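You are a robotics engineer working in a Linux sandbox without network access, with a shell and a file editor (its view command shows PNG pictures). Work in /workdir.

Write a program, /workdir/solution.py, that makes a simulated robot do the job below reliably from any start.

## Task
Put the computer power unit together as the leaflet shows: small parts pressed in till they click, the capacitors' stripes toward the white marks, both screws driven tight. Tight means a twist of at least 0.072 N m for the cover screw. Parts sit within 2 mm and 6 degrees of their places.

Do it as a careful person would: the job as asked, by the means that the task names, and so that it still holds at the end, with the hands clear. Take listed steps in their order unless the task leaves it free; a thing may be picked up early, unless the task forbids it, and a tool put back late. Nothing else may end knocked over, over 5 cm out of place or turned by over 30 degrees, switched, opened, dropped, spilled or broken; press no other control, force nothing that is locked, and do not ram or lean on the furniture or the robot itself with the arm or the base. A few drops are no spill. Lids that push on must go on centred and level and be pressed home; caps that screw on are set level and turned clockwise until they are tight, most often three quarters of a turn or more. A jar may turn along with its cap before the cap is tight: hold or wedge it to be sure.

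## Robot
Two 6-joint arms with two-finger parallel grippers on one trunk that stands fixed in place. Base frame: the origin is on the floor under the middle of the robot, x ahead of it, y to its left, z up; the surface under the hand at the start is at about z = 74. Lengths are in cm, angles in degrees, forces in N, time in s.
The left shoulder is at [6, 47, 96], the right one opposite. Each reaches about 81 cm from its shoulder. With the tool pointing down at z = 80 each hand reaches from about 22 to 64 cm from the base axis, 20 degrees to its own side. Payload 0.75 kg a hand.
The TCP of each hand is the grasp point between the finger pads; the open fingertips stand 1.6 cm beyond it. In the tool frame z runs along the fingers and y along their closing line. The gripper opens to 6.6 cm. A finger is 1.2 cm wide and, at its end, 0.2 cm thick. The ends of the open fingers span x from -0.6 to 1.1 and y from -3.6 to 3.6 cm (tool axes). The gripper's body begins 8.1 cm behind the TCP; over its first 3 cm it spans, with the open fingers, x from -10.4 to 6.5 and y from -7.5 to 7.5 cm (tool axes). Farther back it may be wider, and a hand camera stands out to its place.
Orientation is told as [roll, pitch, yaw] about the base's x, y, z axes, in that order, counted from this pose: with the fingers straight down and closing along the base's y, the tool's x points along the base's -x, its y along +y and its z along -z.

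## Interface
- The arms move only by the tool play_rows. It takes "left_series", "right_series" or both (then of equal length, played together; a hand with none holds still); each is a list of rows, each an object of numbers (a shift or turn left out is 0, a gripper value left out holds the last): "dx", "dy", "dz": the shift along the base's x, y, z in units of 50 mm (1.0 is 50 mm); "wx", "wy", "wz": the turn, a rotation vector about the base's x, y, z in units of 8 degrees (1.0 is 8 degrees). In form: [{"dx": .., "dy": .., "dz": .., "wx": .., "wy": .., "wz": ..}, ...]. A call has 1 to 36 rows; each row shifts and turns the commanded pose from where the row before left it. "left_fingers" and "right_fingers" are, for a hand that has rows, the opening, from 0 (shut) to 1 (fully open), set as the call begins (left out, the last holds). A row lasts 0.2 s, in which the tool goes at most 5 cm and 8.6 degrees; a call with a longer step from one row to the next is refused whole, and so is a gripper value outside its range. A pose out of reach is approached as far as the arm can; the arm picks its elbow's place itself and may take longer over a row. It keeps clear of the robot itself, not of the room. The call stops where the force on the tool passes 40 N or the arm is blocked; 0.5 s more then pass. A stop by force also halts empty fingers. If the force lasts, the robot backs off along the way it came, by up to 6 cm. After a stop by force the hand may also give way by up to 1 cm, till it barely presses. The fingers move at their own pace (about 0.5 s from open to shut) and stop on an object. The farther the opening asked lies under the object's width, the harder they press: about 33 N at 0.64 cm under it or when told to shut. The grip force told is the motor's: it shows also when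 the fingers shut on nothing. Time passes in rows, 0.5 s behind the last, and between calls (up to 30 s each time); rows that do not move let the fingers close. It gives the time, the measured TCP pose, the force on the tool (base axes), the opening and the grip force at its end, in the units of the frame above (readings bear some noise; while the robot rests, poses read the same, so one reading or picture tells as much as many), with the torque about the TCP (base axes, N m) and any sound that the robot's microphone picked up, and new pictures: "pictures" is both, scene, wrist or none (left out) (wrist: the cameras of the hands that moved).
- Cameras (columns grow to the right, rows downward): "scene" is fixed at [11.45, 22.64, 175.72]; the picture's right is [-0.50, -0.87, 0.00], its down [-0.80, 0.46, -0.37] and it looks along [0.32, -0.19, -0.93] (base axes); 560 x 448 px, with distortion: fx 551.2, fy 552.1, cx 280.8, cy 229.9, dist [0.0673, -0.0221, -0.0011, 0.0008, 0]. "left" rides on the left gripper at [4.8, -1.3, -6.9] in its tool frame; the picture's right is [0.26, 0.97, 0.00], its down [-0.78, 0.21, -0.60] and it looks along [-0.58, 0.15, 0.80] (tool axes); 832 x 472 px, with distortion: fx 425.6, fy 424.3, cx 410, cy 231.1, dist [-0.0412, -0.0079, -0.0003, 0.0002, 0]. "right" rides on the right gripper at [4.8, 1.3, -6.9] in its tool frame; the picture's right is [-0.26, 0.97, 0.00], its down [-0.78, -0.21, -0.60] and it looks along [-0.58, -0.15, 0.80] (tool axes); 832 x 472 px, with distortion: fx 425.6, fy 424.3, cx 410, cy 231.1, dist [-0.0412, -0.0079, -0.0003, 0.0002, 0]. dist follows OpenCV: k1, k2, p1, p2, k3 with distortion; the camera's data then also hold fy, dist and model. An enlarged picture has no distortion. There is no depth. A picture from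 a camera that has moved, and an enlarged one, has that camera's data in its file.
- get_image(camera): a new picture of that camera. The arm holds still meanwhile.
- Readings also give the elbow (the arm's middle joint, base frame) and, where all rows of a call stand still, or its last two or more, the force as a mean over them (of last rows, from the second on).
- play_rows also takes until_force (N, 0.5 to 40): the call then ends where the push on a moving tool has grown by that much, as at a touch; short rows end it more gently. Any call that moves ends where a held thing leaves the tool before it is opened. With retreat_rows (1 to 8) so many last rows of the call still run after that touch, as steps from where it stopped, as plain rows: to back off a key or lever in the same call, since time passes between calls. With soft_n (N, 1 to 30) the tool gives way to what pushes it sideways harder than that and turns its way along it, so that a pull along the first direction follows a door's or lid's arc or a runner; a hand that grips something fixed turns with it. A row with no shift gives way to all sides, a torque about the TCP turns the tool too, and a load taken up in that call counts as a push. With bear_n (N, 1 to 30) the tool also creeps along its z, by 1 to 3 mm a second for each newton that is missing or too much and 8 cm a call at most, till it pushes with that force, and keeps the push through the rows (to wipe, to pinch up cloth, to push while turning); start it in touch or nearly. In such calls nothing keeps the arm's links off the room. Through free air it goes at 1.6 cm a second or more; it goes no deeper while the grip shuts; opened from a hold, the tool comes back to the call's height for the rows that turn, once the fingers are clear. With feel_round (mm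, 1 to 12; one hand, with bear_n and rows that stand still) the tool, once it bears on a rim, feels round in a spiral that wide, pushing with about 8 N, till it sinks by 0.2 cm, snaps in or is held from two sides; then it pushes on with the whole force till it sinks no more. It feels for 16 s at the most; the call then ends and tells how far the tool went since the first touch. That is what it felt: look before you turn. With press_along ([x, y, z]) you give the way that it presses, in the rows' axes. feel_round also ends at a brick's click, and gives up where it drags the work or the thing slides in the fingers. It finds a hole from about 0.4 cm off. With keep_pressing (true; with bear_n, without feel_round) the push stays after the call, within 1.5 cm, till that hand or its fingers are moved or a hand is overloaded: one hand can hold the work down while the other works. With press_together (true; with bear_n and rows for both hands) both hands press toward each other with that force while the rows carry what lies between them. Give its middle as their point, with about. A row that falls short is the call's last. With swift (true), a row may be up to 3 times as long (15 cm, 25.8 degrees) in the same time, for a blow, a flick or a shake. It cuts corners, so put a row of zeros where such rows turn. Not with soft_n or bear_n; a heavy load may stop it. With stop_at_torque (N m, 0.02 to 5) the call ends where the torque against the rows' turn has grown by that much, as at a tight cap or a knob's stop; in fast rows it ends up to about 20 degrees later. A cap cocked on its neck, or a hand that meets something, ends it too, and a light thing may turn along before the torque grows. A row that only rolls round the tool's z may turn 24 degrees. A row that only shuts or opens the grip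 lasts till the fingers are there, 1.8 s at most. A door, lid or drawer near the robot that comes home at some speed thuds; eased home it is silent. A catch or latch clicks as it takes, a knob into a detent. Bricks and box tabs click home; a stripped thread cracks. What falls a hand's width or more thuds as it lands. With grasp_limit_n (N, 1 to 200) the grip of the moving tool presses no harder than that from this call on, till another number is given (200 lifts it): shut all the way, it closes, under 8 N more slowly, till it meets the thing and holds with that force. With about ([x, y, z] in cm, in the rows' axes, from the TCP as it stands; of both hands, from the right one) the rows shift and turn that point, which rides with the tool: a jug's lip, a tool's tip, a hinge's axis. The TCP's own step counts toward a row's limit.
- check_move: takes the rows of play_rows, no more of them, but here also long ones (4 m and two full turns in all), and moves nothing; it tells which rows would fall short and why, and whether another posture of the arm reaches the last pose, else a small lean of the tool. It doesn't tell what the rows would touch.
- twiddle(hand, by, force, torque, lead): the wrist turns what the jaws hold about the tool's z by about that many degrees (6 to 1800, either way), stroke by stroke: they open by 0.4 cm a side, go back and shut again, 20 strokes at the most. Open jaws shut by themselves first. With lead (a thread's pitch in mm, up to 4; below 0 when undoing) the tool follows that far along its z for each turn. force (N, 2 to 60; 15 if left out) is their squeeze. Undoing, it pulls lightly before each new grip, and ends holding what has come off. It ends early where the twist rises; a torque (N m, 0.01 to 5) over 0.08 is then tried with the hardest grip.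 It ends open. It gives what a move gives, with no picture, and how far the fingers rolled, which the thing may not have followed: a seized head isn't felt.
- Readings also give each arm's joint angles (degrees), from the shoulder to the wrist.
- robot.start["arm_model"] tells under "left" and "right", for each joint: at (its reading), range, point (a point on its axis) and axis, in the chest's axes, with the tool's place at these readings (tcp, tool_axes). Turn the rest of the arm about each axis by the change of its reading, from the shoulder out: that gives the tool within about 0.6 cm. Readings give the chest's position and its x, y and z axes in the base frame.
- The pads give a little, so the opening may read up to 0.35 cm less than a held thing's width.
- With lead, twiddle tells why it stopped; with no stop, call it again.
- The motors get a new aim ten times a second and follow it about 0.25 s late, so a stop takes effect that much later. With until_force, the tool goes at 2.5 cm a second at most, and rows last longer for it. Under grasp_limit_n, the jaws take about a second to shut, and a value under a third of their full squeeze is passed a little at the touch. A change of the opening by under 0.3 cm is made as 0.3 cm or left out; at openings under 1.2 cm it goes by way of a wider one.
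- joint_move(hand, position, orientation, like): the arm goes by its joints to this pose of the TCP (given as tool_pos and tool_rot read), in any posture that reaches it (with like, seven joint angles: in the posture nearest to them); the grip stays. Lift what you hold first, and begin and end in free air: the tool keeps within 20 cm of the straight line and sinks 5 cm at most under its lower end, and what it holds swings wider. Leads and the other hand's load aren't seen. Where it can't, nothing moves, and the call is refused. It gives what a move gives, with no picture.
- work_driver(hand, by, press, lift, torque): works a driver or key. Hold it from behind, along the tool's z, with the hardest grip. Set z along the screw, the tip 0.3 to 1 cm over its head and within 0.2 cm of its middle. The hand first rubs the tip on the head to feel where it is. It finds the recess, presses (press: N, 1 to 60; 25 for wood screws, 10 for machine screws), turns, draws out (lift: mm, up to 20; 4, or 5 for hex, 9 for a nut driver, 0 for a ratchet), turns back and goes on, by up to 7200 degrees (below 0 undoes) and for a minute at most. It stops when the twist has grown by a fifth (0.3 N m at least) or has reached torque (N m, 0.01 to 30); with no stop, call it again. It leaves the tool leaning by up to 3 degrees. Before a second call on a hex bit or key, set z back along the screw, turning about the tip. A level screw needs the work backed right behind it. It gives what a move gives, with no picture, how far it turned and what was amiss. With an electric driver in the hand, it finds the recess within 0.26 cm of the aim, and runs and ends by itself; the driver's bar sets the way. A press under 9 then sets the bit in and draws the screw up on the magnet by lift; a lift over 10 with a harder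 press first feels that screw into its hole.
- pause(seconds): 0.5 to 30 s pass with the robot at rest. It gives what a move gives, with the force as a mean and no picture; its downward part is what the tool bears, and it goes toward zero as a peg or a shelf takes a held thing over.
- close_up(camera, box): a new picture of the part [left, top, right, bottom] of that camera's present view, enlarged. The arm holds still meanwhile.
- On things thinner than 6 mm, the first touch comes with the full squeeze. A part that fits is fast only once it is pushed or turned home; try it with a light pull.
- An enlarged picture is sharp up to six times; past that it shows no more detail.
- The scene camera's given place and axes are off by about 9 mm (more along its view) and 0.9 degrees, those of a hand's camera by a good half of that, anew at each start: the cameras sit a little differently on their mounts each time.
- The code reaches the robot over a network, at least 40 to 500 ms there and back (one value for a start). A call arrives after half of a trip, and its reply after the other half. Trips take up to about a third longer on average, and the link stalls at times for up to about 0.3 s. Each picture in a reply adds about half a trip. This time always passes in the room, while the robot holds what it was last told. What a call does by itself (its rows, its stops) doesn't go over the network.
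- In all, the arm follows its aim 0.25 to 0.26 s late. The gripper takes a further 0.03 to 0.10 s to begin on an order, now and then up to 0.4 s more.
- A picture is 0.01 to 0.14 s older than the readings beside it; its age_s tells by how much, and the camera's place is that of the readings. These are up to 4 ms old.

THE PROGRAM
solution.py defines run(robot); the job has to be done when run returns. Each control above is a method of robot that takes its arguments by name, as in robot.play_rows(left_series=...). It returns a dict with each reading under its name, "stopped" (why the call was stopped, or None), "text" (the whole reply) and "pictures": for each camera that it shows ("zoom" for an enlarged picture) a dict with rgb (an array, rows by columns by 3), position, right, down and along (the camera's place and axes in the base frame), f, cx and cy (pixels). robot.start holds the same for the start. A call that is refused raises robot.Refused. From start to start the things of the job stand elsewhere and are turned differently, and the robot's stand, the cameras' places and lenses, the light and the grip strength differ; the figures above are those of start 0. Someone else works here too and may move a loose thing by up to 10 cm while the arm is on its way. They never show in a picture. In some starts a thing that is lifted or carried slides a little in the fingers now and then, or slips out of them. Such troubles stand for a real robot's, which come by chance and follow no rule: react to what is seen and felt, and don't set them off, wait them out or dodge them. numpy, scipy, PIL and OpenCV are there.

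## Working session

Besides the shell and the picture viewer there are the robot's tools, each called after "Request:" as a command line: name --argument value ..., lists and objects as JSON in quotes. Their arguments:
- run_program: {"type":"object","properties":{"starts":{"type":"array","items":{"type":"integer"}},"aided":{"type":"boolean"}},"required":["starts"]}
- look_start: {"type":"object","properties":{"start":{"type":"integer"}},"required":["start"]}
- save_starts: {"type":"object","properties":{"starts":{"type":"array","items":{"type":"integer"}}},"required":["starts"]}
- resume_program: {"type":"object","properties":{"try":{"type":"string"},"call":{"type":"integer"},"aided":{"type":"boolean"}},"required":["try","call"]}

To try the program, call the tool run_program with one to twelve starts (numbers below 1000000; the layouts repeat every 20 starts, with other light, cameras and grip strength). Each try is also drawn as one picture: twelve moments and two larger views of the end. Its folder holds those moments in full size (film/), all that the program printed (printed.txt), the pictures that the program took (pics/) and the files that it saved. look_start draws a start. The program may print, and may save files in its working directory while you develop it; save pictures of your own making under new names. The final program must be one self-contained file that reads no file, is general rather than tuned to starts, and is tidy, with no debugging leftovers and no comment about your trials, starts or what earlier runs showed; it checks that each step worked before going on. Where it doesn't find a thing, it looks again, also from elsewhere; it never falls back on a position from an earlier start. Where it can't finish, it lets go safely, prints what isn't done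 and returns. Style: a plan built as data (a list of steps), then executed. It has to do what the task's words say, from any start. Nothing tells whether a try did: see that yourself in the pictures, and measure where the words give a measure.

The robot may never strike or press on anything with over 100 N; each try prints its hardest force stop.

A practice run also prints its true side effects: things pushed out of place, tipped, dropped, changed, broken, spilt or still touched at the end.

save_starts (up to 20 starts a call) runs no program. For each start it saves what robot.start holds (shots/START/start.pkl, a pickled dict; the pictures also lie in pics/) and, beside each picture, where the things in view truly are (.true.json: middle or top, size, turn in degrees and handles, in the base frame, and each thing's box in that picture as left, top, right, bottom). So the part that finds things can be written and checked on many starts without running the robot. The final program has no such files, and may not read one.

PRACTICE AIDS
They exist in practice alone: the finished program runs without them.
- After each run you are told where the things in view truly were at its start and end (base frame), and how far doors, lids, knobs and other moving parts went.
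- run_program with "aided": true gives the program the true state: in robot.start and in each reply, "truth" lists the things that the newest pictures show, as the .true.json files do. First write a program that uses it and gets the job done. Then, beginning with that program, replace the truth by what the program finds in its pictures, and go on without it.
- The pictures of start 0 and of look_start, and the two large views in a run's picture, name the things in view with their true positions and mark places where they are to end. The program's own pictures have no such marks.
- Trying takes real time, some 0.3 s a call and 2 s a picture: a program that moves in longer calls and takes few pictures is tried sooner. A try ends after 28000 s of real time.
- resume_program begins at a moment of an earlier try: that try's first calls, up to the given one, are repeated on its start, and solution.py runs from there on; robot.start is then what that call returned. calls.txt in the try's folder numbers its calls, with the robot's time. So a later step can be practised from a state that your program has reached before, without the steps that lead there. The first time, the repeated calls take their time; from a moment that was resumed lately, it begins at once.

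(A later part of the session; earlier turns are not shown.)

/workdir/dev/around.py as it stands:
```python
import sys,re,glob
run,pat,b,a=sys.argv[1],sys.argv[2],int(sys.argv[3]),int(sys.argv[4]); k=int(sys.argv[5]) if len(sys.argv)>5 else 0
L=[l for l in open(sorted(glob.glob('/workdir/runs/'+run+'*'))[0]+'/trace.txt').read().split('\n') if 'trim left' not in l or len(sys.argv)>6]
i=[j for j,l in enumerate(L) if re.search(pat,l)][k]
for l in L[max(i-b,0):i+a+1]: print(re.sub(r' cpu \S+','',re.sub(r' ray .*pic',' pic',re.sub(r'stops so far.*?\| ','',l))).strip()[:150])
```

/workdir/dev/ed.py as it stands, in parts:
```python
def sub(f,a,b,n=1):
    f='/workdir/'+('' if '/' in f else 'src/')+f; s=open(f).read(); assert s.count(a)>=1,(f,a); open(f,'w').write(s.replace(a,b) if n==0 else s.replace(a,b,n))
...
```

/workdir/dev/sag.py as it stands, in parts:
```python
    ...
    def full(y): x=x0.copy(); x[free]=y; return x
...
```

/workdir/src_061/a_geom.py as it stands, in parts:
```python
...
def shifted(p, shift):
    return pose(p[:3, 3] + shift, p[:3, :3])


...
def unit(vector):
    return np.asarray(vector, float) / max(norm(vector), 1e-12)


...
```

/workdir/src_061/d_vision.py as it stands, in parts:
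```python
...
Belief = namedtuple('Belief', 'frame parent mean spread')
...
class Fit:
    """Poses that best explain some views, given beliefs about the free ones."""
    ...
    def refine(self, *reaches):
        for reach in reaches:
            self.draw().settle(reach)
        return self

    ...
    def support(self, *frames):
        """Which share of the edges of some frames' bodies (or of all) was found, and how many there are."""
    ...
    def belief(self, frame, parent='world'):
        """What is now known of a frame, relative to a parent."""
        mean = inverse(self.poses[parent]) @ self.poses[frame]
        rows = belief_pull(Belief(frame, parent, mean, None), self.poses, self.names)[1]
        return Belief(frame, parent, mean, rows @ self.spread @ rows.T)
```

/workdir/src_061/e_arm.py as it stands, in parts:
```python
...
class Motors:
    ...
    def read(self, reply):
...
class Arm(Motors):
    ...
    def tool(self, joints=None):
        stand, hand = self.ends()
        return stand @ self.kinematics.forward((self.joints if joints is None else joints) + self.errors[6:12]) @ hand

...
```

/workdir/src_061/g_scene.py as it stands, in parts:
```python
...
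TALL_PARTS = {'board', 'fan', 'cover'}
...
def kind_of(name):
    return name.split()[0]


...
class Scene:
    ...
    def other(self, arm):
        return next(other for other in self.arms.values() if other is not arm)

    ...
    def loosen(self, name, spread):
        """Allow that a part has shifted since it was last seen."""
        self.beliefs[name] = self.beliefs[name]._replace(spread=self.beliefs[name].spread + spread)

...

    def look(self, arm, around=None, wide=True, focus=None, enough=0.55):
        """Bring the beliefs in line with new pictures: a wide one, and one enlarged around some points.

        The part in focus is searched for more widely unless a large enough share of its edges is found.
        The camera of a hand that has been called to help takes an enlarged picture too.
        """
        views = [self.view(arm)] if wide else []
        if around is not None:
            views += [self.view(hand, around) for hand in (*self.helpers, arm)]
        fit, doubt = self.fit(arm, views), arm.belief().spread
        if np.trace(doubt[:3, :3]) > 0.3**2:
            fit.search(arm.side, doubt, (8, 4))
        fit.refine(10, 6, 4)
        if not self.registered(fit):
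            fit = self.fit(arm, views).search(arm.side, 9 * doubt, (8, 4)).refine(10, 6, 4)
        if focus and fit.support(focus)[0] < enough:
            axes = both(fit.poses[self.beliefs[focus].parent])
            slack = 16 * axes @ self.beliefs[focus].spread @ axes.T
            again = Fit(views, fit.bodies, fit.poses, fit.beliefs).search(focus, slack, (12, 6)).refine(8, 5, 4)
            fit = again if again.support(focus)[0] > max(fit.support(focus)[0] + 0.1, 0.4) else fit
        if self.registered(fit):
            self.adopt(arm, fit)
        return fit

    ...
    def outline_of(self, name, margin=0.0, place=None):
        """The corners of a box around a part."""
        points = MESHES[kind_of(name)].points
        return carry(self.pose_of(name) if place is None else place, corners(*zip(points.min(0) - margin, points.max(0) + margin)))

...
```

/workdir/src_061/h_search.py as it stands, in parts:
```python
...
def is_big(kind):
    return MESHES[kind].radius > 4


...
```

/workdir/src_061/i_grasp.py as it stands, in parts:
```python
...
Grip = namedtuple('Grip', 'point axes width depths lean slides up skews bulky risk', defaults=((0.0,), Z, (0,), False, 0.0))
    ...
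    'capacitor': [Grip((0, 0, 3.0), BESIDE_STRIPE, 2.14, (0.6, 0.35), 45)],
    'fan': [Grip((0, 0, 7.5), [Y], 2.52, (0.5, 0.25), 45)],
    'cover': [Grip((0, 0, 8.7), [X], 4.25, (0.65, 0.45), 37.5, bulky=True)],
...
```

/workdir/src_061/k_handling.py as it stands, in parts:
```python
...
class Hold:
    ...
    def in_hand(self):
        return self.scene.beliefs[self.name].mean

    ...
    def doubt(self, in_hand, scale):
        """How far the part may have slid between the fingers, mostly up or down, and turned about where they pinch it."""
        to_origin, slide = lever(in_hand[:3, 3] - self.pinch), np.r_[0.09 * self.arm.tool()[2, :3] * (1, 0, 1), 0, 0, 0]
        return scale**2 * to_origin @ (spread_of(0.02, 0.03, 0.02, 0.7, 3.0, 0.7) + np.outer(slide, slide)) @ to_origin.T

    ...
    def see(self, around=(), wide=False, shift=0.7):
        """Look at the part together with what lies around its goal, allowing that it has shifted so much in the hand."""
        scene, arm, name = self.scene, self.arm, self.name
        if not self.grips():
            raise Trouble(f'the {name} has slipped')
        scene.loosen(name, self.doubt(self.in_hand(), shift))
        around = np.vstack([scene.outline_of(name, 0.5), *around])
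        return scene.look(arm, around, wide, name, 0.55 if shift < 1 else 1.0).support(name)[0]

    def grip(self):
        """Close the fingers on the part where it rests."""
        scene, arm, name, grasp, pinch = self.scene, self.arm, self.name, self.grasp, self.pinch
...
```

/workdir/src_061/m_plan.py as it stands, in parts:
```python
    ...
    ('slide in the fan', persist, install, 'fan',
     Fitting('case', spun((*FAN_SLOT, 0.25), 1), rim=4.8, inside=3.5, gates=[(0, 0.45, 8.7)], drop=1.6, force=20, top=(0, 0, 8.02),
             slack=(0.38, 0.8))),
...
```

```bash
cd /workdir && cat src/d_vision.py | sed -n 150,366p; cat dev/full.py
```

```text
        paints = paint[faces]
        depths = self.depth[row[:, 1:3], column[:, 1:3]]
        stepped = np.abs(depths[:, 0] - depths[:, 1]) > 0.4
        keep = ((depths.max(1) > local[:, 2] * (1 - 2.5 / view.f) - 0.04)
                & (owner[faces[:, 1:3]] == body[:, None]).any(1) & ~self.hidden[row, column].any(1)
                & (paints[:, 0] == paints[:, 1]) & (paints[:, 2] == paints[:, 3])
                & ((strength > 0.08) | stepped))
        unlike = paints[:, 1] != paints[:, 2]
        sure = PAINT_SURE[paints[:, 1:3]].all(1)
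        alike = (paints == list(PAINTS).index('slit')).any(1)
        self.trust = np.select([alike, unlike & sure, unlike], [0.12, 1.0, 0.7], 0.35)[keep]
        self.signed = (sure & (strength > np.where(unlike, 0.15, 0.25)))[keep]
        self.contrast = (np.where(strength[:, None] > 0.08, contrast, X) / np.maximum(strength, 0.08)[:, None])[keep]
        self.contrast /= np.linalg.norm(self.contrast, axis=1, keepdims=True)
        self.body, self.edge, self.part, self.normal = body[keep], edge[keep], part[keep], normal[keep]
        self.frames = np.array([b.frame for b in bodies])[self.body]
        self.anchored = local[keep]
        for frame in set(self.frames):
            mine = self.frames == frame
            self.anchored[mine] = carry(inverse(to_camera @ poses[frame]), self.anchored[mine])
        self.targets = self.scores = self.fit = None

    def sample(self, index, points, triangles, spacing):
        mesh, view = self.bodies[index].mesh, self.view
        facing = np.einsum('ij,ij->i', np.cross(triangles[:, 1], triangles[:, 2]), triangles[:, 0]) < 0
        sides = facing[mesh.sides]
        edges = np.flatnonzero(np.where(mesh.sharp, sides.any(1), sides[:, 0] != sides[:, 1]))
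        a, b = points[mesh.edges[edges, 0]], points[mesh.edges[edges, 1]]
        length = np.linalg.norm(view.pixels(a) - view.pixels(b), axis=1) / spacing
        counts = np.minimum(np.floor(length + (edges * 0.618) % 1), 600).astype(int)
        step, run = ranges(np.zeros(len(edges), int), counts)
        part = (step + 0.5) / counts[run]
        local = a[run] + part[:, None] * (b - a)[run]
        keep = (local[:, 2] > 1.0) & view.holds(view.pixels(local), 5)
        direction = (b - a) / np.maximum(np.linalg.norm(b - a, axis=1, keepdims=True), 1e-9)
        return np.full(keep.sum(), index), edges[run][keep], part[keep], local[keep], direction[run][keep]

    def image(self):
        return self.face_rgb[self.face]

    def locate(self, poses):
        """The edge points in the world, in the camera's axes and in the picture."""
        world = np.empty_like(self.anchored)
        for frame in set(self.frames):
            mine = self.frames == frame
            world[mine] = carry(poses[frame], self.anchored[mine])
        local = carry(inverse(self.view.camera(poses)), world)
        return world, local, self.view.pixels(local)

    def share(self, frame):
        """For each point: 1 if it rides on the frame, -1 if the camera does, 0 if both or neither."""
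        return (self.frames == frame).astype(float) - (self.view.frame == frame)

    def drift(self, poses, local):
        """How each point moves in the picture for a shift in the world."""
        axes = self.view.camera(poses)[:3, :3].T
        return (axes[:2] - (local[:, :2] / local[:, 2:])[:, :, None] * axes[2]) * (self.view.f / local[:, 2])[:, None, None]

    def match(self, poses, reach):
        """Note the likeliest edges in the picture within reach pixels across each point."""
        at = self.locate(poses)[2]
        steps = np.arange(-int(reach) - 2, int(reach) + 3)
        line = at[:, None] + self.normal[:, None] * steps[:, None]
        along = 1.6 * self.normal[:, None, ::-1] * (1, -1)
        profile = look_up(self.view.tones, np.stack([line - along, line, line + along])).mean(0)
        change = profile[:, 2:] - profile[:, :-2]
        size = np.linalg.norm(change, axis=2)
        agreed = np.einsum('ijk,ik->ij', change, self.contrast)
        response = np.where(self.signed[:, None], agreed - 0.3 * np.sqrt(np.maximum(size**2 - agreed**2, 0)), size)
        before, here, after = response[:, :-2], response[:, 1:-1], response[:, 2:]
        peaks = np.where((here >= before) & (here > after), here - np.where(self.signed, 0.015, 0.03)[:, None], 0)
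        best = np.argsort(-peaks, axis=1)[:, :4]
        before, here, after, peaks = (np.take_along_axis(v, best, 1) for v in (before, here, after, peaks))
        offset = steps[2:-2][best] + np.clip((after - before) / np.maximum(2 * (2 * here - before - after), 1e-6), -0.5, 0.5)
        self.targets = np.einsum('ij,ij->i', at, self.normal)[:, None] + offset
        peaks = np.maximum(peaks, 0) * self.view.holds(at, 2)[:, None]
        self.scores = peaks / (peaks + 0.08)

    def pull(self, poses, names, blur):
        """Normal equations of this view for the free poses, with matches weighed at blur pixels."""
        world, local, at = self.locate(poses)
        misses = self.targets - np.einsum('ij,ij->i', at, self.normal)[:, None]
        width = np.hypot(blur * self.view.zoom, 0.015 * self.view.f / local[:, 2])
        shares = self.scores**2 * np.exp(-0.5 * (misses / width[:, None])**2)
        total = shares.sum(1)
        self.fit = total / (total + 0.06)
        self.miss = (shares * misses).sum(1) / np.maximum(total, 1e-12)
        weight = self.trust * self.fit
        crowd = np.bincount(self.body, weight, len(self.bodies))[self.body]
        self.weight = 0.25 * weight / (1.0 + crowd / 60.0) / width**2
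        across = np.einsum('ij,ijk->ik', self.normal, self.drift(poses, local))
        rows = np.hstack([self.share(name)[:, None] * np.c_[across, np.radians(np.cross(world - poses[name][:3, 3], across))]
                          for name in names])
        return rows.T @ (rows * self.weight[:, None]), rows.T @ (self.weight * self.miss)


def belief_pull(belief, poses, names):
    """The miss of a belief and its change with each free pose, in the parent's axes."""
    parent, child = poses[belief.parent], poses[belief.frame]
    axes = both(parent).T
    rows = np.zeros((6, 6 * len(names)))
    for k, name in enumerate(names):
        if name == belief.frame:
            rows[:, 6 * k:6 * k + 6] = axes
        elif name == belief.parent:
            rows[:, 6 * k:6 * k + 6] = -axes @ lever(child[:3, 3] - parent[:3, 3])
    return axes @ gap(child, parent @ belief.mean), rows


class Fit:
    """Poses that best explain some views, given beliefs about the free ones."""

    def __init__(self, views, bodies, poses, beliefs):
        self.views, self.bodies, self.poses, self.beliefs = views, bodies, dict(poses), beliefs
        self.names = list(dict.fromkeys(belief.frame for belief in beliefs))
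        self.drawings, self.spread = [], None

    def draw(self):
        self.drawings = [Drawing(view, self.bodies, self.poses) for view in self.views]
        return self

    def equations(self, blur=None):
        matrix, vector = np.zeros((6 * len(self.names),) * 2), np.zeros(6 * len(self.names))
        for belief in self.beliefs:
            miss, rows = belief_pull(belief, self.poses, self.names)
            weighed = rows.T @ np.linalg.inv(belief.spread)
            matrix, vector = matrix + weighed @ rows, vector + weighed @ miss
        for drawing in self.drawings if blur else ():
            more = drawing.pull(self.poses, self.names, blur)
            matrix, vector = matrix + more[0], vector + more[1]
        return matrix, vector

    def move(self, step):
        for name, part in zip(self.names, step.reshape(-1, 6)):
            self.poses[name] = nudged(self.poses[name], part)

    def carry_along(self, frame, moved):
        """Put a frame at a new pose, together with the frames that rest on it."""
        change = moved @ inverse(self.poses[frame])
        for name in self.riders(frame):
            self.poses[name] = change @ self.poses[name]

    def riders(self, frame):
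        return [frame] + [name for b in self.beliefs if b.parent == frame for name in self.riders(b.frame)]

    def settle(self, reach, finest=0.8):
        for drawing in self.drawings:
            drawing.match(self.poses, reach * drawing.view.zoom)
        for blur in np.geomspace(max(reach / 2.5, finest), max(finest, reach / 10), 8):
            matrix, vector = self.equations(blur)
            self.move(np.linalg.solve(matrix, vector))
        self.spread = np.linalg.inv(matrix)
        return self

    def refine(self, *reaches):
        for reach in reaches:
            self.draw().settle(reach)
        return self

    def search(self, frame, spread, scales=(6.0, 3.0), tries=1500):
        """Move one pose to the best of many drawn at random, comparing blurred pictures."""
        random = np.random.default_rng(0)
        for scale in scales:
            probes = [self.probe(drawing, frame, scale) for drawing in self.draw().drawings]
            probes = [probe for probe in probes if len(probe[1])]
            if not probes:
                break
            weights = np.linalg.inv(spread)
            steps = random.multivariate_normal(np.zeros(6), spread, tries)
            steps[0] = 0
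            for shrink in (0.3, 0.15, 0.07, 0.0):
                score = sum(self.likeness(steps, *probe) for probe in probes) / len(probes)
                score -= 0.002 * np.einsum('ij,jk,ik->i', steps, weights, steps)
                best = steps[np.argsort(-score)[:20]]
                steps = np.vstack([best, np.repeat(best, tries // 40, 0)])
                steps[20:] += shrink * random.multivariate_normal(np.zeros(6), spread, len(steps) - 20)
            self.carry_along(frame, nudged(self.poses[frame], best[0]))
            spread = spread * 0.16
        return self

    def probe(self, drawing, frame, scale):
        def slopes(image):
            soft = cv2.GaussianBlur(cv2.resize(image, None, fx=0.5, fy=0.5, interpolation=cv2.INTER_AREA), (0, 0), scale / 2)
            slope = np.dstack([cv2.Sobel(soft, cv2.CV_32F, 1, 0), cv2.Sobel(soft, cv2.CV_32F, 0, 1)]) * scale / 8
            return slope / (np.linalg.norm(slope, axis=2, keepdims=True) + 0.06)

        world, local, at = drawing.locate(self.poses)
        share = sum(drawing.share(name) for name in self.riders(frame))
        drift = drawing.drift(self.poses, local) * share[:, None, None]
        motion = np.concatenate([drift, np.radians(np.cross((world - self.poses[frame][:3, 3])[:, None], drift))], 2)
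        moving = np.flatnonzero((share != 0) & drawing.view.holds(at, 2))
        moving = moving[::max(1, len(moving) // 400)]
        expected = slopes(tones(drawing.image()))[tuple((at[moving, ::-1] / 2).astype(int).T)]
        seen = np.pad(slopes(drawing.view.tones), ((1, 1), (1, 1), (0, 0)))
        return seen, at[moving], motion[moving], expected * drawing.trust[moving, None]

    @staticmethod
    def likeness(steps, seen, at, motion, expected):
        moved = (at.ravel() + steps @ motion.reshape(-1, 6).T).reshape(len(steps), -1, 2) / 2 + 1.25
        column = np.clip(moved[..., 0], 0, seen.shape[1] - 1).astype(int)
        row = np.clip(moved[..., 1], 0, seen.shape[0] - 1).astype(int)
        return np.einsum('ijk,jk->i', seen[row, column], expected) / max(np.square(expected).sum(), 1e-6)

    def support(self, *frames):
        """Which share of the edges of some frames' bodies (or of all) was found, and how many there are."""
        found = count = 0.0
        for drawing in self.drawings:
            mine = np.isin(drawing.frames, frames, invert=not frames)
            found += (drawing.trust * drawing.fit)[mine].sum()
            count += drawing.trust[mine].sum()
        return found / max(count, 1.0), count

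    def belief(self, frame, parent='world'):
        """What is now known of a frame, relative to a parent."""
        mean = inverse(self.poses[parent]) @ self.poses[frame]
        rows = belief_pull(Belief(frame, parent, mean, None), self.poses, self.names)[1]
        return Belief(frame, parent, mean, rows @ self.spread @ rows.T)
def short(T): return '(%.2f %.2f %.2f|%.0f %.0f %.0f)'%(*T[:3,3],*turn_vector(T))
import builtins
TRACE=[]
def print(*a,**k):
    t=' '.join(map(str,a)); TRACE.append(t)
    if not t.startswith(('  [','SNAP','Done','Not done','Setback: dropped')) and TRACE.count(t)==1: builtins.print(t[:1500 if 'Traceback' in t else 90],flush=True)
def trace(robot):
    G=globals()
    def say(*a): print('  [%d t%.0f]'%(len(robot.log)+robot.base,next((r['time'] for n,k,r in reversed(robot.log) if 'time' in r),0)),*a,flush=True)
    def wrap(owner,name,tell):
        old=owner[name] if isinstance(owner,dict) else getattr(owner,name)
        def new(*a,**k):
            t=time.process_time(); r=old(*a,**k); m=tell(r,time.process_time()-t,*a,**k)
            if m: say(m)
            return r
        owner.__setitem__(name,new) if isinstance(owner,dict) else setattr(owner,name,new)
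    def look(fit,t,S,arm,around=None,wide=True,focus=None,enough=0):
        s='look %s%s reg %.2f/%d'%(arm.side[0],'w'*wide+'z'*(around is not None)+'+'*len(S.helpers),*fit.support('world',*fit.riders('case')))
        if focus: s+=' %s %.2f/%d %s'%(focus,*fit.support(focus),short(inverse(S.pose_of('case'))@S.pose_of(focus)))
        if focus and S.hold and S.hold.name==focus: s+=' ray %s'%unit(S.pose_of(focus)[:3,3]-(arm.tool()@arm.mount)[:3,3])
        return s+' pic %s'%fit.views[-1].index
    wrap(Scene,'look',look)
    wrap(Scene,'forget',lambda r,t,S,n:'FORGET '+n)
    wrap(G,'spot_part',lambda r,t,S,a,v,n:r and 'spotted %s %s'%(n,short(S.pose_of(n))))
    wrap(G,'spot_fallen',lambda r,t,S,v,T,n:'fallen %s %s %s up %s cpu %.0f'%(n,r,r and short(S.pose_of(n)),r and S.pose_of(n)[:3,2],t))
    wrap(G,'plan_move',lambda m,t,S,n,*a:m and 'PLAN %s %s lean %.0f>%.0f w%.1f final %s to %s cpu %.0f'%(n,m.arm.side,*[math.degrees(math.acos(min(1,-(p@m.grasp.tool)[2,2]))) for p in (S.pose_of(n),m.target)],m.grasp.width,m.final,short(m.target),t))
    wrap(G,'trim',lambda r,t,a,g,p,*x:'trim left %s'%tip_error(a,g,p))
    wrap(G,'lower',lambda r,t,a,g,p,*x:'lower left %s F %s'%(tip_error(a,g,p),a.force))
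    wrap(G,'press',lambda r,t,a,p,m,s=None:'pressed %s clicked %d'%(s,a.clicked))
    wrap(G,'touch_down',lambda r,t,a,g,p:'touch left %s F %s'%(tip_error(a,g,p),a.force))
    wrap(Motors,'ease',lambda r,t,a:'ease at %s F %s'%(a.tool()[:3,3],a.force))
    wrap(Hold,'pick',lambda r,t,H:'picked %s opening %.2f %s slide %s'%(H.name,H.arm.opening,r,np.round(H.slide(),2)))
    wrap(G,'call_helper',lambda r,t,S,a,T,p:'HELPER %d way %s dist %.0f y %s cpu %.0f'%(len(S.helpers),unit((S.other(a).tool()@S.other(a).mount)[:3,3]-p),norm((S.other(a).tool()@S.other(a).mount)[:3,3]-p),T[:3,1],t))
    wrap(G,'make_room',lambda r,t,S,n:'MADE ROOM for '+n)
    wrap(G,'plan_fetch',lambda m,t,S,n:m and 'FETCH %s %s %s w%.1f span %.1f'%(n,m.arm.side,short(S.pose_of(n)@m.grasp.tool),m.grasp.width,m.grasp.span))
    wrap(G,'travel',lambda r,t,S,a,g,o=None:'travel %s %s q %s cpu %.1f'%(a.side,short(a.tool()),np.round(a.joints).astype(int),t))
    wrap(Hold,'is_stuck',lambda r,t,H:'STUCK %s'%r)
    wrap(G,'examine',lambda r,t,S,n:'examined %s %s'%(n,short(S.pose_of(n))))
    wrap(G,'sits_right',lambda r,t,S,a,n,f:'sits_right %s %s'%(r,short(S.beliefs[n].mean)))
    wrap(G,'best_stroke',lambda r,t,*a:len(a[1])>8 and 'stroke %s'%(r,))
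    wrap(G,'reckon_screw',lambda r,t,S,n,turned:'turned %.0f'%turned)
    wrap(Motors,'play',lambda r,t,a,*x,**k:(not r or 'heard' in a.reply['text']) and 'PLAY %s %s: %s'%(a.side,r,' | '.join(l for l in a.reply['text'].split('\n') if any(w in l for w in ('heard','stop','reach')))[:200]))
    tw=Driver.twists
    def twists(D,c,first,span,force):
        got=[]
        try:
            for x in tw(D,c,first,span,force): got.append(x[1]); yield x
        finally: say('twists from',first,'F',force,np.array(got))
    Driver.twists=twists
    wrap(Driver,'stroke',lambda r,t,*a:'STROKE %s'%(r,))
    wrap(Driver,'seat',lambda r,t,D,head,angle:'seated %s'%(D.scene.pose_of('driver')[:3,3]-head()))
def run(robot):
    robot=Recorder(robot); instrument(robot); trace(robot)
    try:
        if 'STATE' in globals(): S=restore(robot,STATE); pass
        else: S=Scene(robot)
        def snapped(k,f):
            def g(S,*a):
                try: f(S,*a)
                except Exception as e:
                    if not isinstance(e,Trouble): print(traceback.format_exc()[-900:])
                    raise
                snapshot(S,'s%d'%k)
            return g
        if 'experiment' in globals(): experiment(S)
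        else: carry_out(S,[(t,snapped(k,f),*a) for k,(t,f,*a) in enumerate(PLAN) if FIRST<=k<=LAST])
    except Exception: print(traceback.format_exc()[-1500:])
    robot.save(); open('trace.txt','w').write('\n'.join(TRACE)+'\n')
```

```bash
cd /workdir && cat src/j_moving.py | sed -n 1,200p
```

```text
# ---------------------------------------------------------------- moving

PARKED = pose((28, 48, 110), tool_rotation(0))


def for_side(tool, side):
    """A pose of the left hand in the base frame, mirrored where it is for the right one."""
    mirror = np.diag([1, SIDES[side], 1, 1])
    return mirror @ tool @ mirror


def swing_high(arm, tool):
    """Go to a pose in the base frame that lies high over the table, before anything is known."""
    raised = arm.kinematics.backward(shifted(arm.reading, max(0.0, 106 - arm.reading[2, 3]) * Z))
    raised = raised if np.isfinite(raised).all() else arm.joints - (0, 10, 0, 0, 0, 0)
    if not arm.follow([*arch(arm.joints, raised, 0), *arch(raised, arm.kinematics.backward(for_side(tool, arm.side)), 3)]):
        raise Trouble(f'the {arm.side} arm cannot move freely')


def is_parked(arm):
    return norm(gap(arm.reading, for_side(PARKED, arm.side))[:3]) < 8


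def room_for(arm):
    """The room that has to be left to an arm while it is at the bench."""
    return [] if is_parked(arm) else [(ELBOW_ROOM, pose(point)) for point in arm.spine()]


def carry_to(scene, arm, goal, opening=None):
    """Take a hand, and what it holds, to a pose by a way that is clear."""
    outline, hold, scene.helpers = hand_outline(arm.opening), scene.hold, []
    if opening is not None:
        outline = np.vstack([outline, hand_outline(opening)[:2 * len(FINGER)]])
    if hold and hold.arm is arm:
        mesh = MESHES[kind_of(hold.name)]
        points = carry(hold.in_hand(), surface_points(mesh, int(45 * mesh.radius))[0])
        outline = np.vstack([outline, np.c_[points, np.ones(len(points))]])
    path = way_to(arm, goal, scene.terrain(arm, added=room_for(scene.other(arm))), outline)
    if path is None:
        raise Trouble(f'the {arm.side} hand finds no clear way')
    fingers = {} if opening is None else {arm.side + '_fingers': min(opening / FULL_OPENING, 1.0)}
    stretching = np.flatnonzero(np.diff([joints[2] < 50 for joints in path], prepend=arm.joints[2] < 50))
    for leg in np.split(path, stretching[:1]):
        if len(leg) and not arm.follow(list(leg), **fingers):
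            raise Trouble(f'the {arm.side} hand was stopped on its way')


def park(scene, arm):
    if not is_parked(arm):
        carry_to(scene, arm, arm.ends()[0] @ for_side(PARKED, arm.side))


def travel(scene, arm, goal, opening=None):
    """Take a hand to a pose once the other hand has left the bench."""
    park(scene, scene.other(arm))
    carry_to(scene, arm, goal, opening)


def tip_error(arm, goal, point):
    """The step that is left to the goal, for a point given in the tool's axes."""
    return gap(arm.tool() @ pose(point), goal @ pose(point))


def glide(arm, goal, pace=0.5):
    """Move the hand straight to a pose nearby; tells whether nothing stopped it."""
    return arm.follow(straight(arm, arm.tool(), goal, pace))


def inch(arm, step, point, shoulder, rows=1, **options):
    """Make a small step with the wrist, which is finest, and with the shoulder if told; the other joints stay stuck."""
    used, weights = [1, 3, 4, 5][not shoulder:], np.array([1, 1, 1 if shoulder else 0.1, 0.02, 0.02, 0.05])
    effect, change = lever(arm.tool()[:3, :3] @ point) @ arm.jacobian(), np.zeros(6)
    change[used] = np.linalg.lstsq(effect[:, used] * weights[:, None], step * weights, rcond=None)[0]
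    return arm.follow([arm.joints + change * (k + 1) / rows for k in range(rows)], fine=True, **options)


def lower(arm, goal, point, rows=4):
    """Let a point of the hand down to a goal that it may touch something on the way to."""
    return inch(arm, tip_error(arm, goal, point), point, True, rows, touching=True)


def trim(arm, goal, point, tolerance, height=0.25):
    """Bring a point of the hand to its goal, within a tolerance sideways and another in height, or till it bears on something."""
    for _ in range(10):
        error = tip_error(arm, goal, point)
        if norm(error[:2]) > 0.6 or abs(error[2]) > 1.5 or norm(error[3:]) > 2.0:
            free = glide(arm, goal)
        elif norm(error[:2]) > tolerance or abs(error[2]) > height:
            free = inch(arm, 0.85 * error, point, abs(error[2]) > height, 1 + int(abs(error[2]) / 0.3))
        else:
            break
        if not free:
            glide(arm, shifted(arm.tool(), 1.0 * Z))
            raise Trouble(f'the {arm.side} hand was stopped short of its goal')
        if arm.force[2] > 15:
            arm.play([arm.joints] * 2)
            break


def bearing(arm, point, push, joints=None):
    """The lead of the joints that makes a point of the hand push with a force."""
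    effect = lever(arm.tool(joints)[:3, :3] @ point) @ arm.jacobian(joints)
    return np.degrees(push @ effect[:3]) / 100 / STIFFNESS


def touch_down(arm, goal, point):
    """Let a point of the hand straight down in short steps till it bears on something.

    A step that stalls is followed by a plain push. That is taken back in the end, since a snap
    is heard only while the arm is being driven. Tells whether the point got as low as a goal first.
    """
    goal = shifted(arm.tool(), tip_error(arm, goal, point)[2] * Z)
    left, force = tip_error(arm, goal, point), 0.0
    while left[2] < -0.05 and force <= 5.0:
        step = np.r_[np.clip(left[:2], -0.1, 0.1), 0 if force else np.clip(left[2], -0.25, -0.15), 0, 0, 0]
        inch(arm, step, point, not force, touching=True, pushes=bearing(arm, point, -force * Z)[None])
        before, left = left, tip_error(arm, goal, point)
        force = 0.0 if left[2] - before[2] > 0.09 else force + 2.5
    arm.follow([arm.joints], True, bearing(arm, point, 3 * Z)[None])
    return left[2] > -0.15


def press(arm, point, most, aside=None):
    """Push down with a point of the hand, harder and harder, till a snap is heard.

    The wrist is kept from yielding, unless the push is to slant some way aside.
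    The robot stops a push at 40 N, so the hardest ones are short.
    """
    start, lead, stiffening = arm.joints, arm.lead - arm.push, np.zeros(6)
    for force in (5, 10, 15, 20, 25, 30, 42, 54):
        if force > most or arm.clicked or norm(tip_error(arm, arm.tool(start), point)[:2]) > 0.55:
            break
        resting, push = start + lead, -force * Z if aside is None else min(force, 12) * aside - force * Z
        pushing = resting + bearing(arm, point, push) + stiffening
        arm.play([pushing] * 3 if force <= 30 else [resting] * 3 + [pushing] * 2 + [resting])
        stiffening += (start - arm.joints) * (0, 0, 0, 1, 1, 0) * (force <= 30 and aside is None)
    arm.play([arm.joints + lead] * 2)
    arm.push = np.zeros(6)


# ---------------------------------------------------------------- looking round

OVERVIEWS = [pose((25, 20, 113), tool_rotation(-15, -10)), pose((30, 16, 112), tool_rotation(-5, -5))]
SURVEY_SPOTS = {'left': [(7, 30), (-8, 28), (10, 8), (-9, 6)], 'right': [(-9, -6), (10, -8), (9, -30), (-7, -22)]}
PARTS = ['board', 'cover', 'fan', 'capacitor 1', 'capacitor 2', 'choke', 'card', 'fuse', 'screw 1', 'screw 2']
VIEW_ROTATIONS = np.array([tool_rotation(yaw, lean, roll) for yaw in range(-180, 180, 20)
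                           for lean in (-36, -24, -12, 0, 12, 24, 36) for roll in (-15, 0, 15)])
NUDGED = spread_of(0.06, 0.06, 0.03, 0.7, 0.7, 1.5)


def poses_with(point, target):
    """Tool poses of many rotations that bring a point of the hand to a target."""
    tools = np.tile(np.eye(4), (len(VIEW_ROTATIONS), 1, 1))
    tools[:, :3, :3], tools[:, :3, 3] = VIEW_ROTATIONS, target - VIEW_ROTATIONS @ point
    return tools


def viewpoints(scene, arm, target, distance, slants, added=()):
    """For each slant, the handiest poses from which a hand's camera sees a point from about that way."""
    terrain, ray = scene.terrain(arm, added=added), unit(FINGERTIP - arm.mount[:3, 3])
    tools = poses_with(arm.mount[:3, 3] + distance * ray, target)
    joints = arm.joints_for(tools)
    cost = strain(joints) + 0.004 * np.abs(joints - arm.joints).sum(1)
    fine = np.flatnonzero(np.isfinite(cost))
    fine = fine[(terrain.clearance(tools[fine], hand_outline(FULL_OPENING), 3) > 0)
                & (terrain.forearm_clearance(arm, joints[fine]) > 0)]
    tools = tools[fine]
    cost = cost[fine] + 12 * ~scene.terrain(arm, ['driver']).in_sight((tools @ arm.mount)[:, :3, 3], target)
    choices = []
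    for slant in slants:
        total = cost + (np.degrees(np.arccos(np.clip(-tools[:, :3, :3] @ ray @ unit(slant), -1, 1))) / 18)**2
        choices += [(total[k], arm, tools[k]) for k in np.argsort(total)[:4]]
    return choices


def go_and_see(scene, arms, target, distance, slants=(Z,)):
    """Bring the handiest of these hands to where it sees a point; returns that arm, or None."""
    choices = [choice for arm in arms for choice in viewpoints(scene, arm, np.asarray(target, float), distance, slants)]
    for _, arm, tool in sorted(choices, key=lambda choice: choice[0]):
        if arm.may_reach(arm.joints_for(tool)):
            travel(scene, arm, tool, FULL_OPENING)
            return arm
    return None


def lookouts(scene, arm, target, rises):
    """Where a hand's camera can see a point that the other hand works at: the cost, the pose and the way from the point."""
    slants = [turn(SIDES[arm.side] * angle * Z) @ X + rise * Z for angle in range(45, 200, 22) for rise in rises]
    choices = [(cost + penalty, tool, unit((tool @ arm.mount)[:3, 3] - target)) for distance, penalty in ((28, 0), (38, 0), (48, 6))
               for cost, _, tool in viewpoints(scene, arm, target, distance, slants, room_for(scene.other(arm)))]
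    return sorted(choices, key=lambda choice: choice[0])


def call_helper(scene, arm, tool, target):
    """Have the other camera join in the looks at a point, so that it sees it past a hand at a pose and between its fingers."""
    helper, outline = scene.other(arm), hand_outline(arm.opening)
    points, margins = carry(tool, outline[:, :3]) - target, MARGINS[outline[:, 3].astype(int) + 1]
    choices = [(cost + 15 * (abs(unit(way[:2]) @ tool[:2, 1]) - 0.65)**2 + 3 * way[2], place)
               for cost, place, way in lookouts(scene, helper, target, (0.6, 1.0))
               if (np.linalg.norm(np.cross(points, way), axis=1) > margins).all()]
```

```bash
cd /workdir && grep -n 'Setback\|PLAY.*False' runs/061_start125/trace.txt | cut -c1-260; python3 dev/around.py 061_start125 'PLAY.*False' 8 6 0 | cut -c1-220
```

```text
143:  [331 t567] PLAY left False: stops so far: 1, the hardest at 49 N | stopped in row 8 (left hand): the force on the tool passed its limit at 49 N (the readings are from after the stop); the commanded pose is now the measured one
144:  [332 t570] PLAY left False: heard: snap | stops so far: 2, the hardest at 51 N | stopped in row 7 (left hand): the force on the tool passed its limit at 51 N (the readings are from after the stop); the commanded pose is now the 
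264:Setback: the capacitor 2 is not where it was.
398:  [844 t1516] PLAY left False: left hand out of reach, approached as far as the arm can: row 11 (row 11: the arm would meet the robot's body; short by 0.7 cm and 0.0 degrees) | stops so far: 2, the hardest at 51 N
399:Setback: the left hand was stopped on its way.
[289 t502] look lz reg 0.72/588 choke 0.77/75 (-0.78 3.58 2.00|0 0 -0) pic 83
[302 t522] touch left [-0.   -0.12 -0.44  0.08 -0.55 -1.47] F [-7.5  9.9 -0.8]
[303 t522] look lz reg 0.72/556 choke 0.79/78 (-0.68 3.64 1.30|-0 -1 1) pic 84
[310 t532] pressed None clicked 0
[311 t532] look lz reg 0.74/558 choke 0.81/77 (-0.68 3.62 1.29|-1 -1 1) pic 85
[314 t544] travel left (0.19 3.44 8.71|131 111 -13) q [ 44  55  44   8  74 -56]
[316 t544] look lwz reg 0.74/2462 choke 0.60/222 (-0.69 3.60 1.16|-1 -0 -1) pic 87
[324 t557] touch left [-0.22 -0.22 -0.94  0.08 -0.9  -1.19] F [0.9 0.9 2.3]
[331 t567] PLAY left False: stopped in row 8 (left hand): the force on the tool passed its limit at 49 N (the readings are from after the stop); the c
[332 t570] PLAY left False: heard: snap | stopped in row 7 (left hand): the force on the tool passed its limit at 51 N (the readings are from after th
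[333 t571] pressed None clicked 1
SNAP s4 call 335
Done: press in the choke.
[338 t581] travel left (-9.33 25.39 23.61|-115 -102 -12) q [ 41  23  77 -15 105 -55]
[339 t581] look lw reg 0.84/481 pic 88
```

```bash
cd /workdir && cat dev/ed.py | head -30; python3 - <<'EOF'
exec(open('/workdir/dev/ed.py').read())
sub('d_vision.py', '''    def draw(self):
        self.drawings = [''', '''    def supposing(self, belief):
        """A fit of the same views that starts from another belief about one frame."""
        poses = {**self.poses, belief.frame: self.poses[belief.parent] @ belief.mean}
        return Fit(self.views, self.bodies, poses, [belief if old.frame == belief.frame else old for old in self.beliefs])

    def draw(self):
        self.drawings = [''')
sub('g_scene.py', '''    def look(self, arm, around=None, wide=True, focus=None, enough=0.55):''', '''    def look(self, arm, around=None, wide=True, focus=None, enough=0.55, rivals=()):''')
sub('g_scene.py', '''        The part in focus is searched for more widely unless a large enough share of its edges is found.
''', '''        The part in focus is searched for more widely unless a large enough share of its edges is found.
        Rival beliefs about it are tried first.
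''')
sub('g_scene.py', '''        if focus and fit.support(focus)[0] < enough:
''', '''        if rivals and fit.support(focus)[0] < 0.76:
            again = max((fit.supposing(rival).refine(8, 4) for rival in rivals), key=lambda other: other.support(focus)[0])
            fit = again if again.support(focus)[0] > fit.support(focus)[0] + 0.06 else fit
        if focus and fit.support(focus)[0] < enough:
''')
sub('k_handling.py', '''        scene.loosen(name, self.doubt(self.in_hand(), shift))
        around = np.vstack([scene.outline_of(name, 0.5), *around])
        return scene.look(arm, around, wide, name, 0.55 if shift < 1 else 1.0).support(name)[0]
''', '''        scene.loosen(name, self.doubt(self.in_hand(), shift))
        around, down = np.vstack([scene.outline_of(name, 0.5), *around]), -unit(arm.tool()[2, :3] * (1, 0, 1))
        slid = [shifted(self.in_hand(), depth * down) for depth in (0.35, 0.7) if is_big(kind_of(name))]
        rivals = [Belief(name, arm.side, place, self.doubt(place, 1.2)) for place in slid]
        return scene.look(arm, around, wide, name, 0.55 if shift < 1 else 1.0, rivals).support(name)[0]
''')
s=open('dev/full.py').read().replace("focus=None,enough=0):","focus=None,enough=0,rivals=()):"); open('dev/full.py','w').write(s)
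EOF
grep -n "def is_big" -A4 src/*.py; cat /tmp/s3.txt
```

```text
def sub(f,a,b,n=1):
    f='/workdir/'+('' if '/' in f else 'src/')+f; s=open(f).read(); assert s.count(a)>=1,(f,a); open(f,'w').write(s.replace(a,b) if n==0 else s.replace(a,b,n))
def between(f,a,b,new):
    f='/workdir/'+('' if '/' in f else 'src/')+f; s=open(f).read(); i=s.index(a); j=s.index(b,i) if b else len(s); open(f,'w').write(s[:i]+new+s[j:])
src/h_search.py:29:def is_big(kind):
src/h_search.py-30-    return MESHES[kind].radius > 4
src/h_search.py-31-
src/h_search.py-32-
src/h_search.py-33-def past_edge(points):
   061_start115 20
   061_start118 7
   061_start119 17
   061_start120 14
061_start121 240 screw 2 w as run 0.68 slide 0.00 turn -0  best 0.72 slide 0.30 turn -1
   061_start121 13
   061_start122 17
   061_start123 16
```

```bash
cd /workdir && grep -n "def fan_solids" -A22 src/c_models.py; grep -n "def case_solids" -A32 src/c_models.py; grep -n "FAN_SLOT" src/c_models.py | head -3; grep -n "def hand_outline" -B14 -A14 src/f_terrain.py
```

```text
139:def fan_solids():
140-    outline = [(sx * (3.61 + 0.38 * np.cos(a)), y, 4.02 + sz * (3.61 + 0.38 * np.sin(a)))
141-               for sx in (-1, 1) for sz in (-1, 1) for a in np.linspace(0, np.pi / 2, 5) for y in (-1.26, 1.26)]
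142-    return hull(outline, 'black') + placed(dot(0, 0, 1.31, 1.26, 'orange'), (0, 0, 4.09), -90 * X)
143-
144-
145-def cover_solids():
146-    solids = placed(box((-7.19, 7.19), (-7.81, 7.81), (-0.15, 0), 'slate') + twice(dot(*SCREW_HOLE, 0.01, 0.3, 'hole')), (0, 0, 7.76))
147-    side = box((7.09, 7.21), (-7.5, 7.5), (0, 7.7), 'slate')
148-    side += patch([(7.25, -5.03, 1.45), (7.25, 5.03, 1.45), (7.25, 5.03, 6.48), (7.25, -5.03, 6.48)], 'label')
149-    for y in np.linspace(-3.26, 3.26, 12):
150-        solids += sheet_at((-1.46, 1.46), (y - 0.13, y + 0.13), 9.26, 'slit')
151-    return solids + twice(side) + rounded_box((-2.08, 2.08), (-4.16, 4.16), (7.6, 9.25), 0.15, 'slate')
152-
153-
154-def screw_solids():
155-    return lathe([(0, -0.06), (0.08, -0.06), (0.24, 0.08), (0.24, 1.18), (0.44, 1.18), (0.44, 1.46), (0.34, 1.56), (0, 1.56)],
156-                 'zinc')
157-
158-
159-def driver_solids():
160-    solids = lathe([(0, 0), (0.12, 0), (0.28, 0.42), (0.28, 1.57)], 'black', sides=16)
161-    solids += lathe([(0.28, 1.56), (0.28, 10.4)], 'steel', sides=16)
69:def case_solids():
70-    solids = box((-7.21, 7.21), (-7.3, 7.3), (0, 0.19), 'steel')
71-    outline = [(6.94, 0), (6.94, 7.72), (6.61, 8.31)]
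72-    solids += twice(hull([(s * x, y, z) for x, z in outline for s in (-1, 1) for y in (7.29, 7.51)], 'steel'))
73-    solids += sheet_at((-6.52, 6.52), (-4.26, 5.53), 0.27, 'ivory')
74-    for x, y in BOARD_HOLES:
75-        peg = [(0.46, 0.32), (0.46, 0.92), (0.2, 0.92), (0.2, 1.52), (0.08, 1.87), (0, 1.87)]
76-        solids += lathe(peg, 'white', (x, y + BOARD_SEAT[1], 0), 12)
77-    tab = placed(box((-0.9, 0.9), (-0.91, 0.82), (-0.2, 0), 'steel') + dot(0, 0, 0.01, 0.27, 'hole'), (0, 0, 8.29))
78-    solids += twice(placed(tab, (*SCREW_HOLE, 0)))
79-    guide = placed(leaf(1.38, [(4.11, 4.32, 0.14), (4.11, 4.32, 4.43), (4.2, 4.38, 4.92)], 'black'), (0, -0.01, 0))
80-    lip = leaf(0.53, [(1.44, 1.62, 0.23), (1.44, 1.62, 4.57), (1.5, 1.64, 4.97)], 'black')
81-    guide += placed(lip, (3.83, 0, 0), 90 * Z)
82-    solids += placed(guide + [(p * (-1, 1, 1), f[:, ::-1], c) for p, f, c in guide], (*FAN_SLOT, 0))
83-    solids += rounded_box((3.04, 6.2), (-7.75, -5.6), (2.04, 4.4), 0.19, 'black')
84-    return solids + box((3.84, 5.38), (-7.8, -7.53), (5.37, 6.38), 'red')
85-
86-
87-def board_solids():
88-    solids = box((-6.15, 6.15), (-4.6, 4.6), (-0.26, 0), 'ochre')
89-    for x, y in BOARD_HOLES:
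90-        solids += dot(x, y, 0.01, 0.24, 'hole')
91-    for x, y in RINGS:
92-        solids += patch([(x - 1.33, y, 0.01), (x - 2.18, y + 0.75, 0.01), (x - 2.18, y - 0.75, 0.01)], 'white')
93-        solids += flared_ring((x, y), (1.19, 1.32), (1.24, 1.36), 0.47, 'black')
94-    solids += tray(CHOKE_SOCKET, [(1.38, 0.91, 0), (1.41, 1.01, 0.63), (1.41, 0.9, 0.63), (1.18, 0.76, 0.06)], 'ivory')
95-    solids += tray(CARD_SLOT, [(0.39, 1.77, 0), (0.42, 1.92, 0.71), (0.42, 1.92, 0.71), (0.13, 1.72, 0.05)], 'ivory')
96-    clip = twice(leaf(0.25, [(0.38, 0.51, 0), (0.38, 0.51, 1.12), (0.44, 0.53, 1.32)], 'brass'))
97-    stop = leaf(0.3, [(1.71, 1.81, 0), (1.71, 1.81, 1.0), (1.74, 1.83, 1.24)], 'brass')
98-    solids += placed(twice(placed(clip, (0, 1.3, 0)) + placed(stop, rotation=90 * Z)), (*FUSE_CLIPS, 0))
99-    solids += rounded_box((-1.55, 1.37), (-1.75, 0.47), (0.53, 3.93), 0.15, 'yellow')
100-    solids += rounded_box((-1.22, 0.98), (-2.12, 0.83), (0.24, 3.86), 0.1, 'slate')
101-    solids += box((-1.36, 1.16), (-2.13, 0.76), (0, 0.42), 'black')
16:FAN_SLOT = (-2.2, -5.99)
82:    solids += placed(guide + [(p * (-1, 1, 1), f[:, ::-1], c) for p, f, c in guide], (*FAN_SLOT, 0))
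19-        for x in np.linspace(-0.2 - 1.8 * part, 0.8 + 1.2 * part, 3 + int(3 * part)):
20-            points += [(x, y, z, 0 if z > -0.1 else 1) for y in (0.5 * part, 0.16 + 2.25 * part)]
21-    knuckle = lattice((-2.8, 2.8), (0.55, 3.2), (-7.0, -4.5), 1.4)
22-    return np.vstack([points, np.c_[knuckle, np.full(len(knuckle), 2)]])
23-
24-
25-FINGER = finger_outline()
26-PALM = np.vstack([np.c_[points, np.full(len(points), grade)] for points, grade in (
27-    (lattice((-3.1, 3.1), (-7.5, 7.5), (-9.6, -7.2), 1.6), 3),
28-    (lattice((3.1, 6.5), (-2.6, 2.6), (-9.6, -6.9), 1.8), 3),
29-    (lattice((-2.1, 2.1), (-2.1, 2.1), (-2.3, 0), 1.5) @ turn(-25 * Y) + (-8.25, 0, -10.4), 3),
30-    (lattice((-3.0, 3.0), (-3.0, 3.0), (-22.0, -10.0), 3.0), 4))])
31-
32-
33:def hand_outline(opening):
34-    finger = FINGER + (0, opening / 2, 0, 0)
35-    return np.vstack([finger, finger * (1, -1, 1, 1), PALM])
36-
37-
38-def surface_points(mesh, count):
39-    """Points strewn evenly over a mesh, the face of each, and the area that each stands for."""
40-    a, b, c = (mesh.points[mesh.faces[:, k]] for k in range(3))
41-    areas = np.cumsum(np.linalg.norm(np.cross(b - a, c - a), axis=1) / 2)
42-    face = np.searchsorted(areas, (np.arange(count) + 0.5) / count * areas[-1])
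43-    u, v = np.sqrt(np.arange(count) * 0.7549 % 1)[:, None], (np.arange(count) * 0.5698 % 1)[:, None]
44-    return a[face] * (1 - u) + b[face] * u * (1 - v) + c[face] * u * v, face, areas[-1] / count
45-
46-
47-class Terrain:
```

```bash
cd /workdir && python3 - <<'EOF'
exec(open('/workdir/dev/ed.py').read())
sub('k_handling.py', "for depth in (0.35, 0.7) if is_big(kind_of(name))]", "for depth in (0.35, 0.7) if name in TALL_PARTS]")
sub('i_grasp.py', "'fan': [Grip((0, 0, 7.5), [Y], 2.52, (0.5, 0.25), 45)],", "'fan': [Grip((0, 0, 7.2), [Y], 2.52, (0.8, 0.55), 45)],")
sub('m_plan.py', "drop=1.6,", "drop=2.2,")
EOF
grep -n "SNAP" runs/061_start115/trace.txt | tail -3; grep -n "SNAP" runs/061_start123/trace.txt | tail -3; cat dev/mk.py; cat /tmp/s3.txt
```

```text
146:SNAP s5 call 301
216:SNAP s6 call 462
281:SNAP s7 call 584
161:SNAP s5 call 352
225:SNAP s6 call 470
289:SNAP s7 call 592
"""mk.py [RUN SNAP] [last]: traced build of solution.py; with RUN and SNAP (sK) it resumes after that plan step."""
import sys,pickle,glob,base64,zlib,subprocess
a=sys.argv[1:]; text=''; first=0; x=[p for p in a if p.endswith('.py')]; a=[p for p in a if p not in x]
if len(a)>=2:
    run,name=a[:2]; a=a[2:]
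    R=pickle.load(open(sorted(glob.glob(f'/workdir/runs/{run}*'))[0]+'/rec.pkl','rb'))
    if name[0]=='m':
        call,first=map(int,name[1:].split(':')); base=call
        n=dict(state=pickle.load(open(sorted(glob.glob(f'/workdir/runs/{run}*'))[0]+f'/mid{call}.pkl','rb')))
    else:
        name,*f=name.split(':'); n=[n for n in R['notes'] if n['tag']=='snap' and n['name']==name][-1]
        base=R.get('base',0)+n['call']; first=int(f[0]) if f else int(name[1:])+1 if name[1:].isdigit() else 0
    text='import base64,zlib\nSTATE=pickle.loads(zlib.decompress(base64.b64decode(%r)))\nRecorder.base=%d\n'%(base64.b64encode(zlib.compress(pickle.dumps(n['state']))),base)
    print('resume at call',base)
open('/workdir/dev/state.py','w').write(text+'FIRST,LAST=%d,%d\n'%(first,int(a[0]) if a else 99))
subprocess.run(['python3','build.py','dev/rec.py','dev/hooks.py','dev/state.py','dev/full.py',*x],cwd='/workdir')
   061_start115 20
   061_start118 7
   061_start119 17
   061_start120 14
061_start121 240 screw 2 w as run 0.68 slide 0.00 turn -0  best 0.72 slide 0.30 turn -1
   061_start121 13
   061_start122 17
   061_start123 16
061_start124 275 screw 2  as run 0.65 slide 0.05 turn -1  best 0.74 slide 0.35 turn -2
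   061_start124 16
061_start125 53 fuse  as run 0.65 slide 0.00 turn -0  best 0.70 slide 0.29 turn -1
061_start125 54 fuse  as run 0.71 slide -0.00 turn -0  best 0.78 slide 0.25 turn -0
   061_start125 13
```

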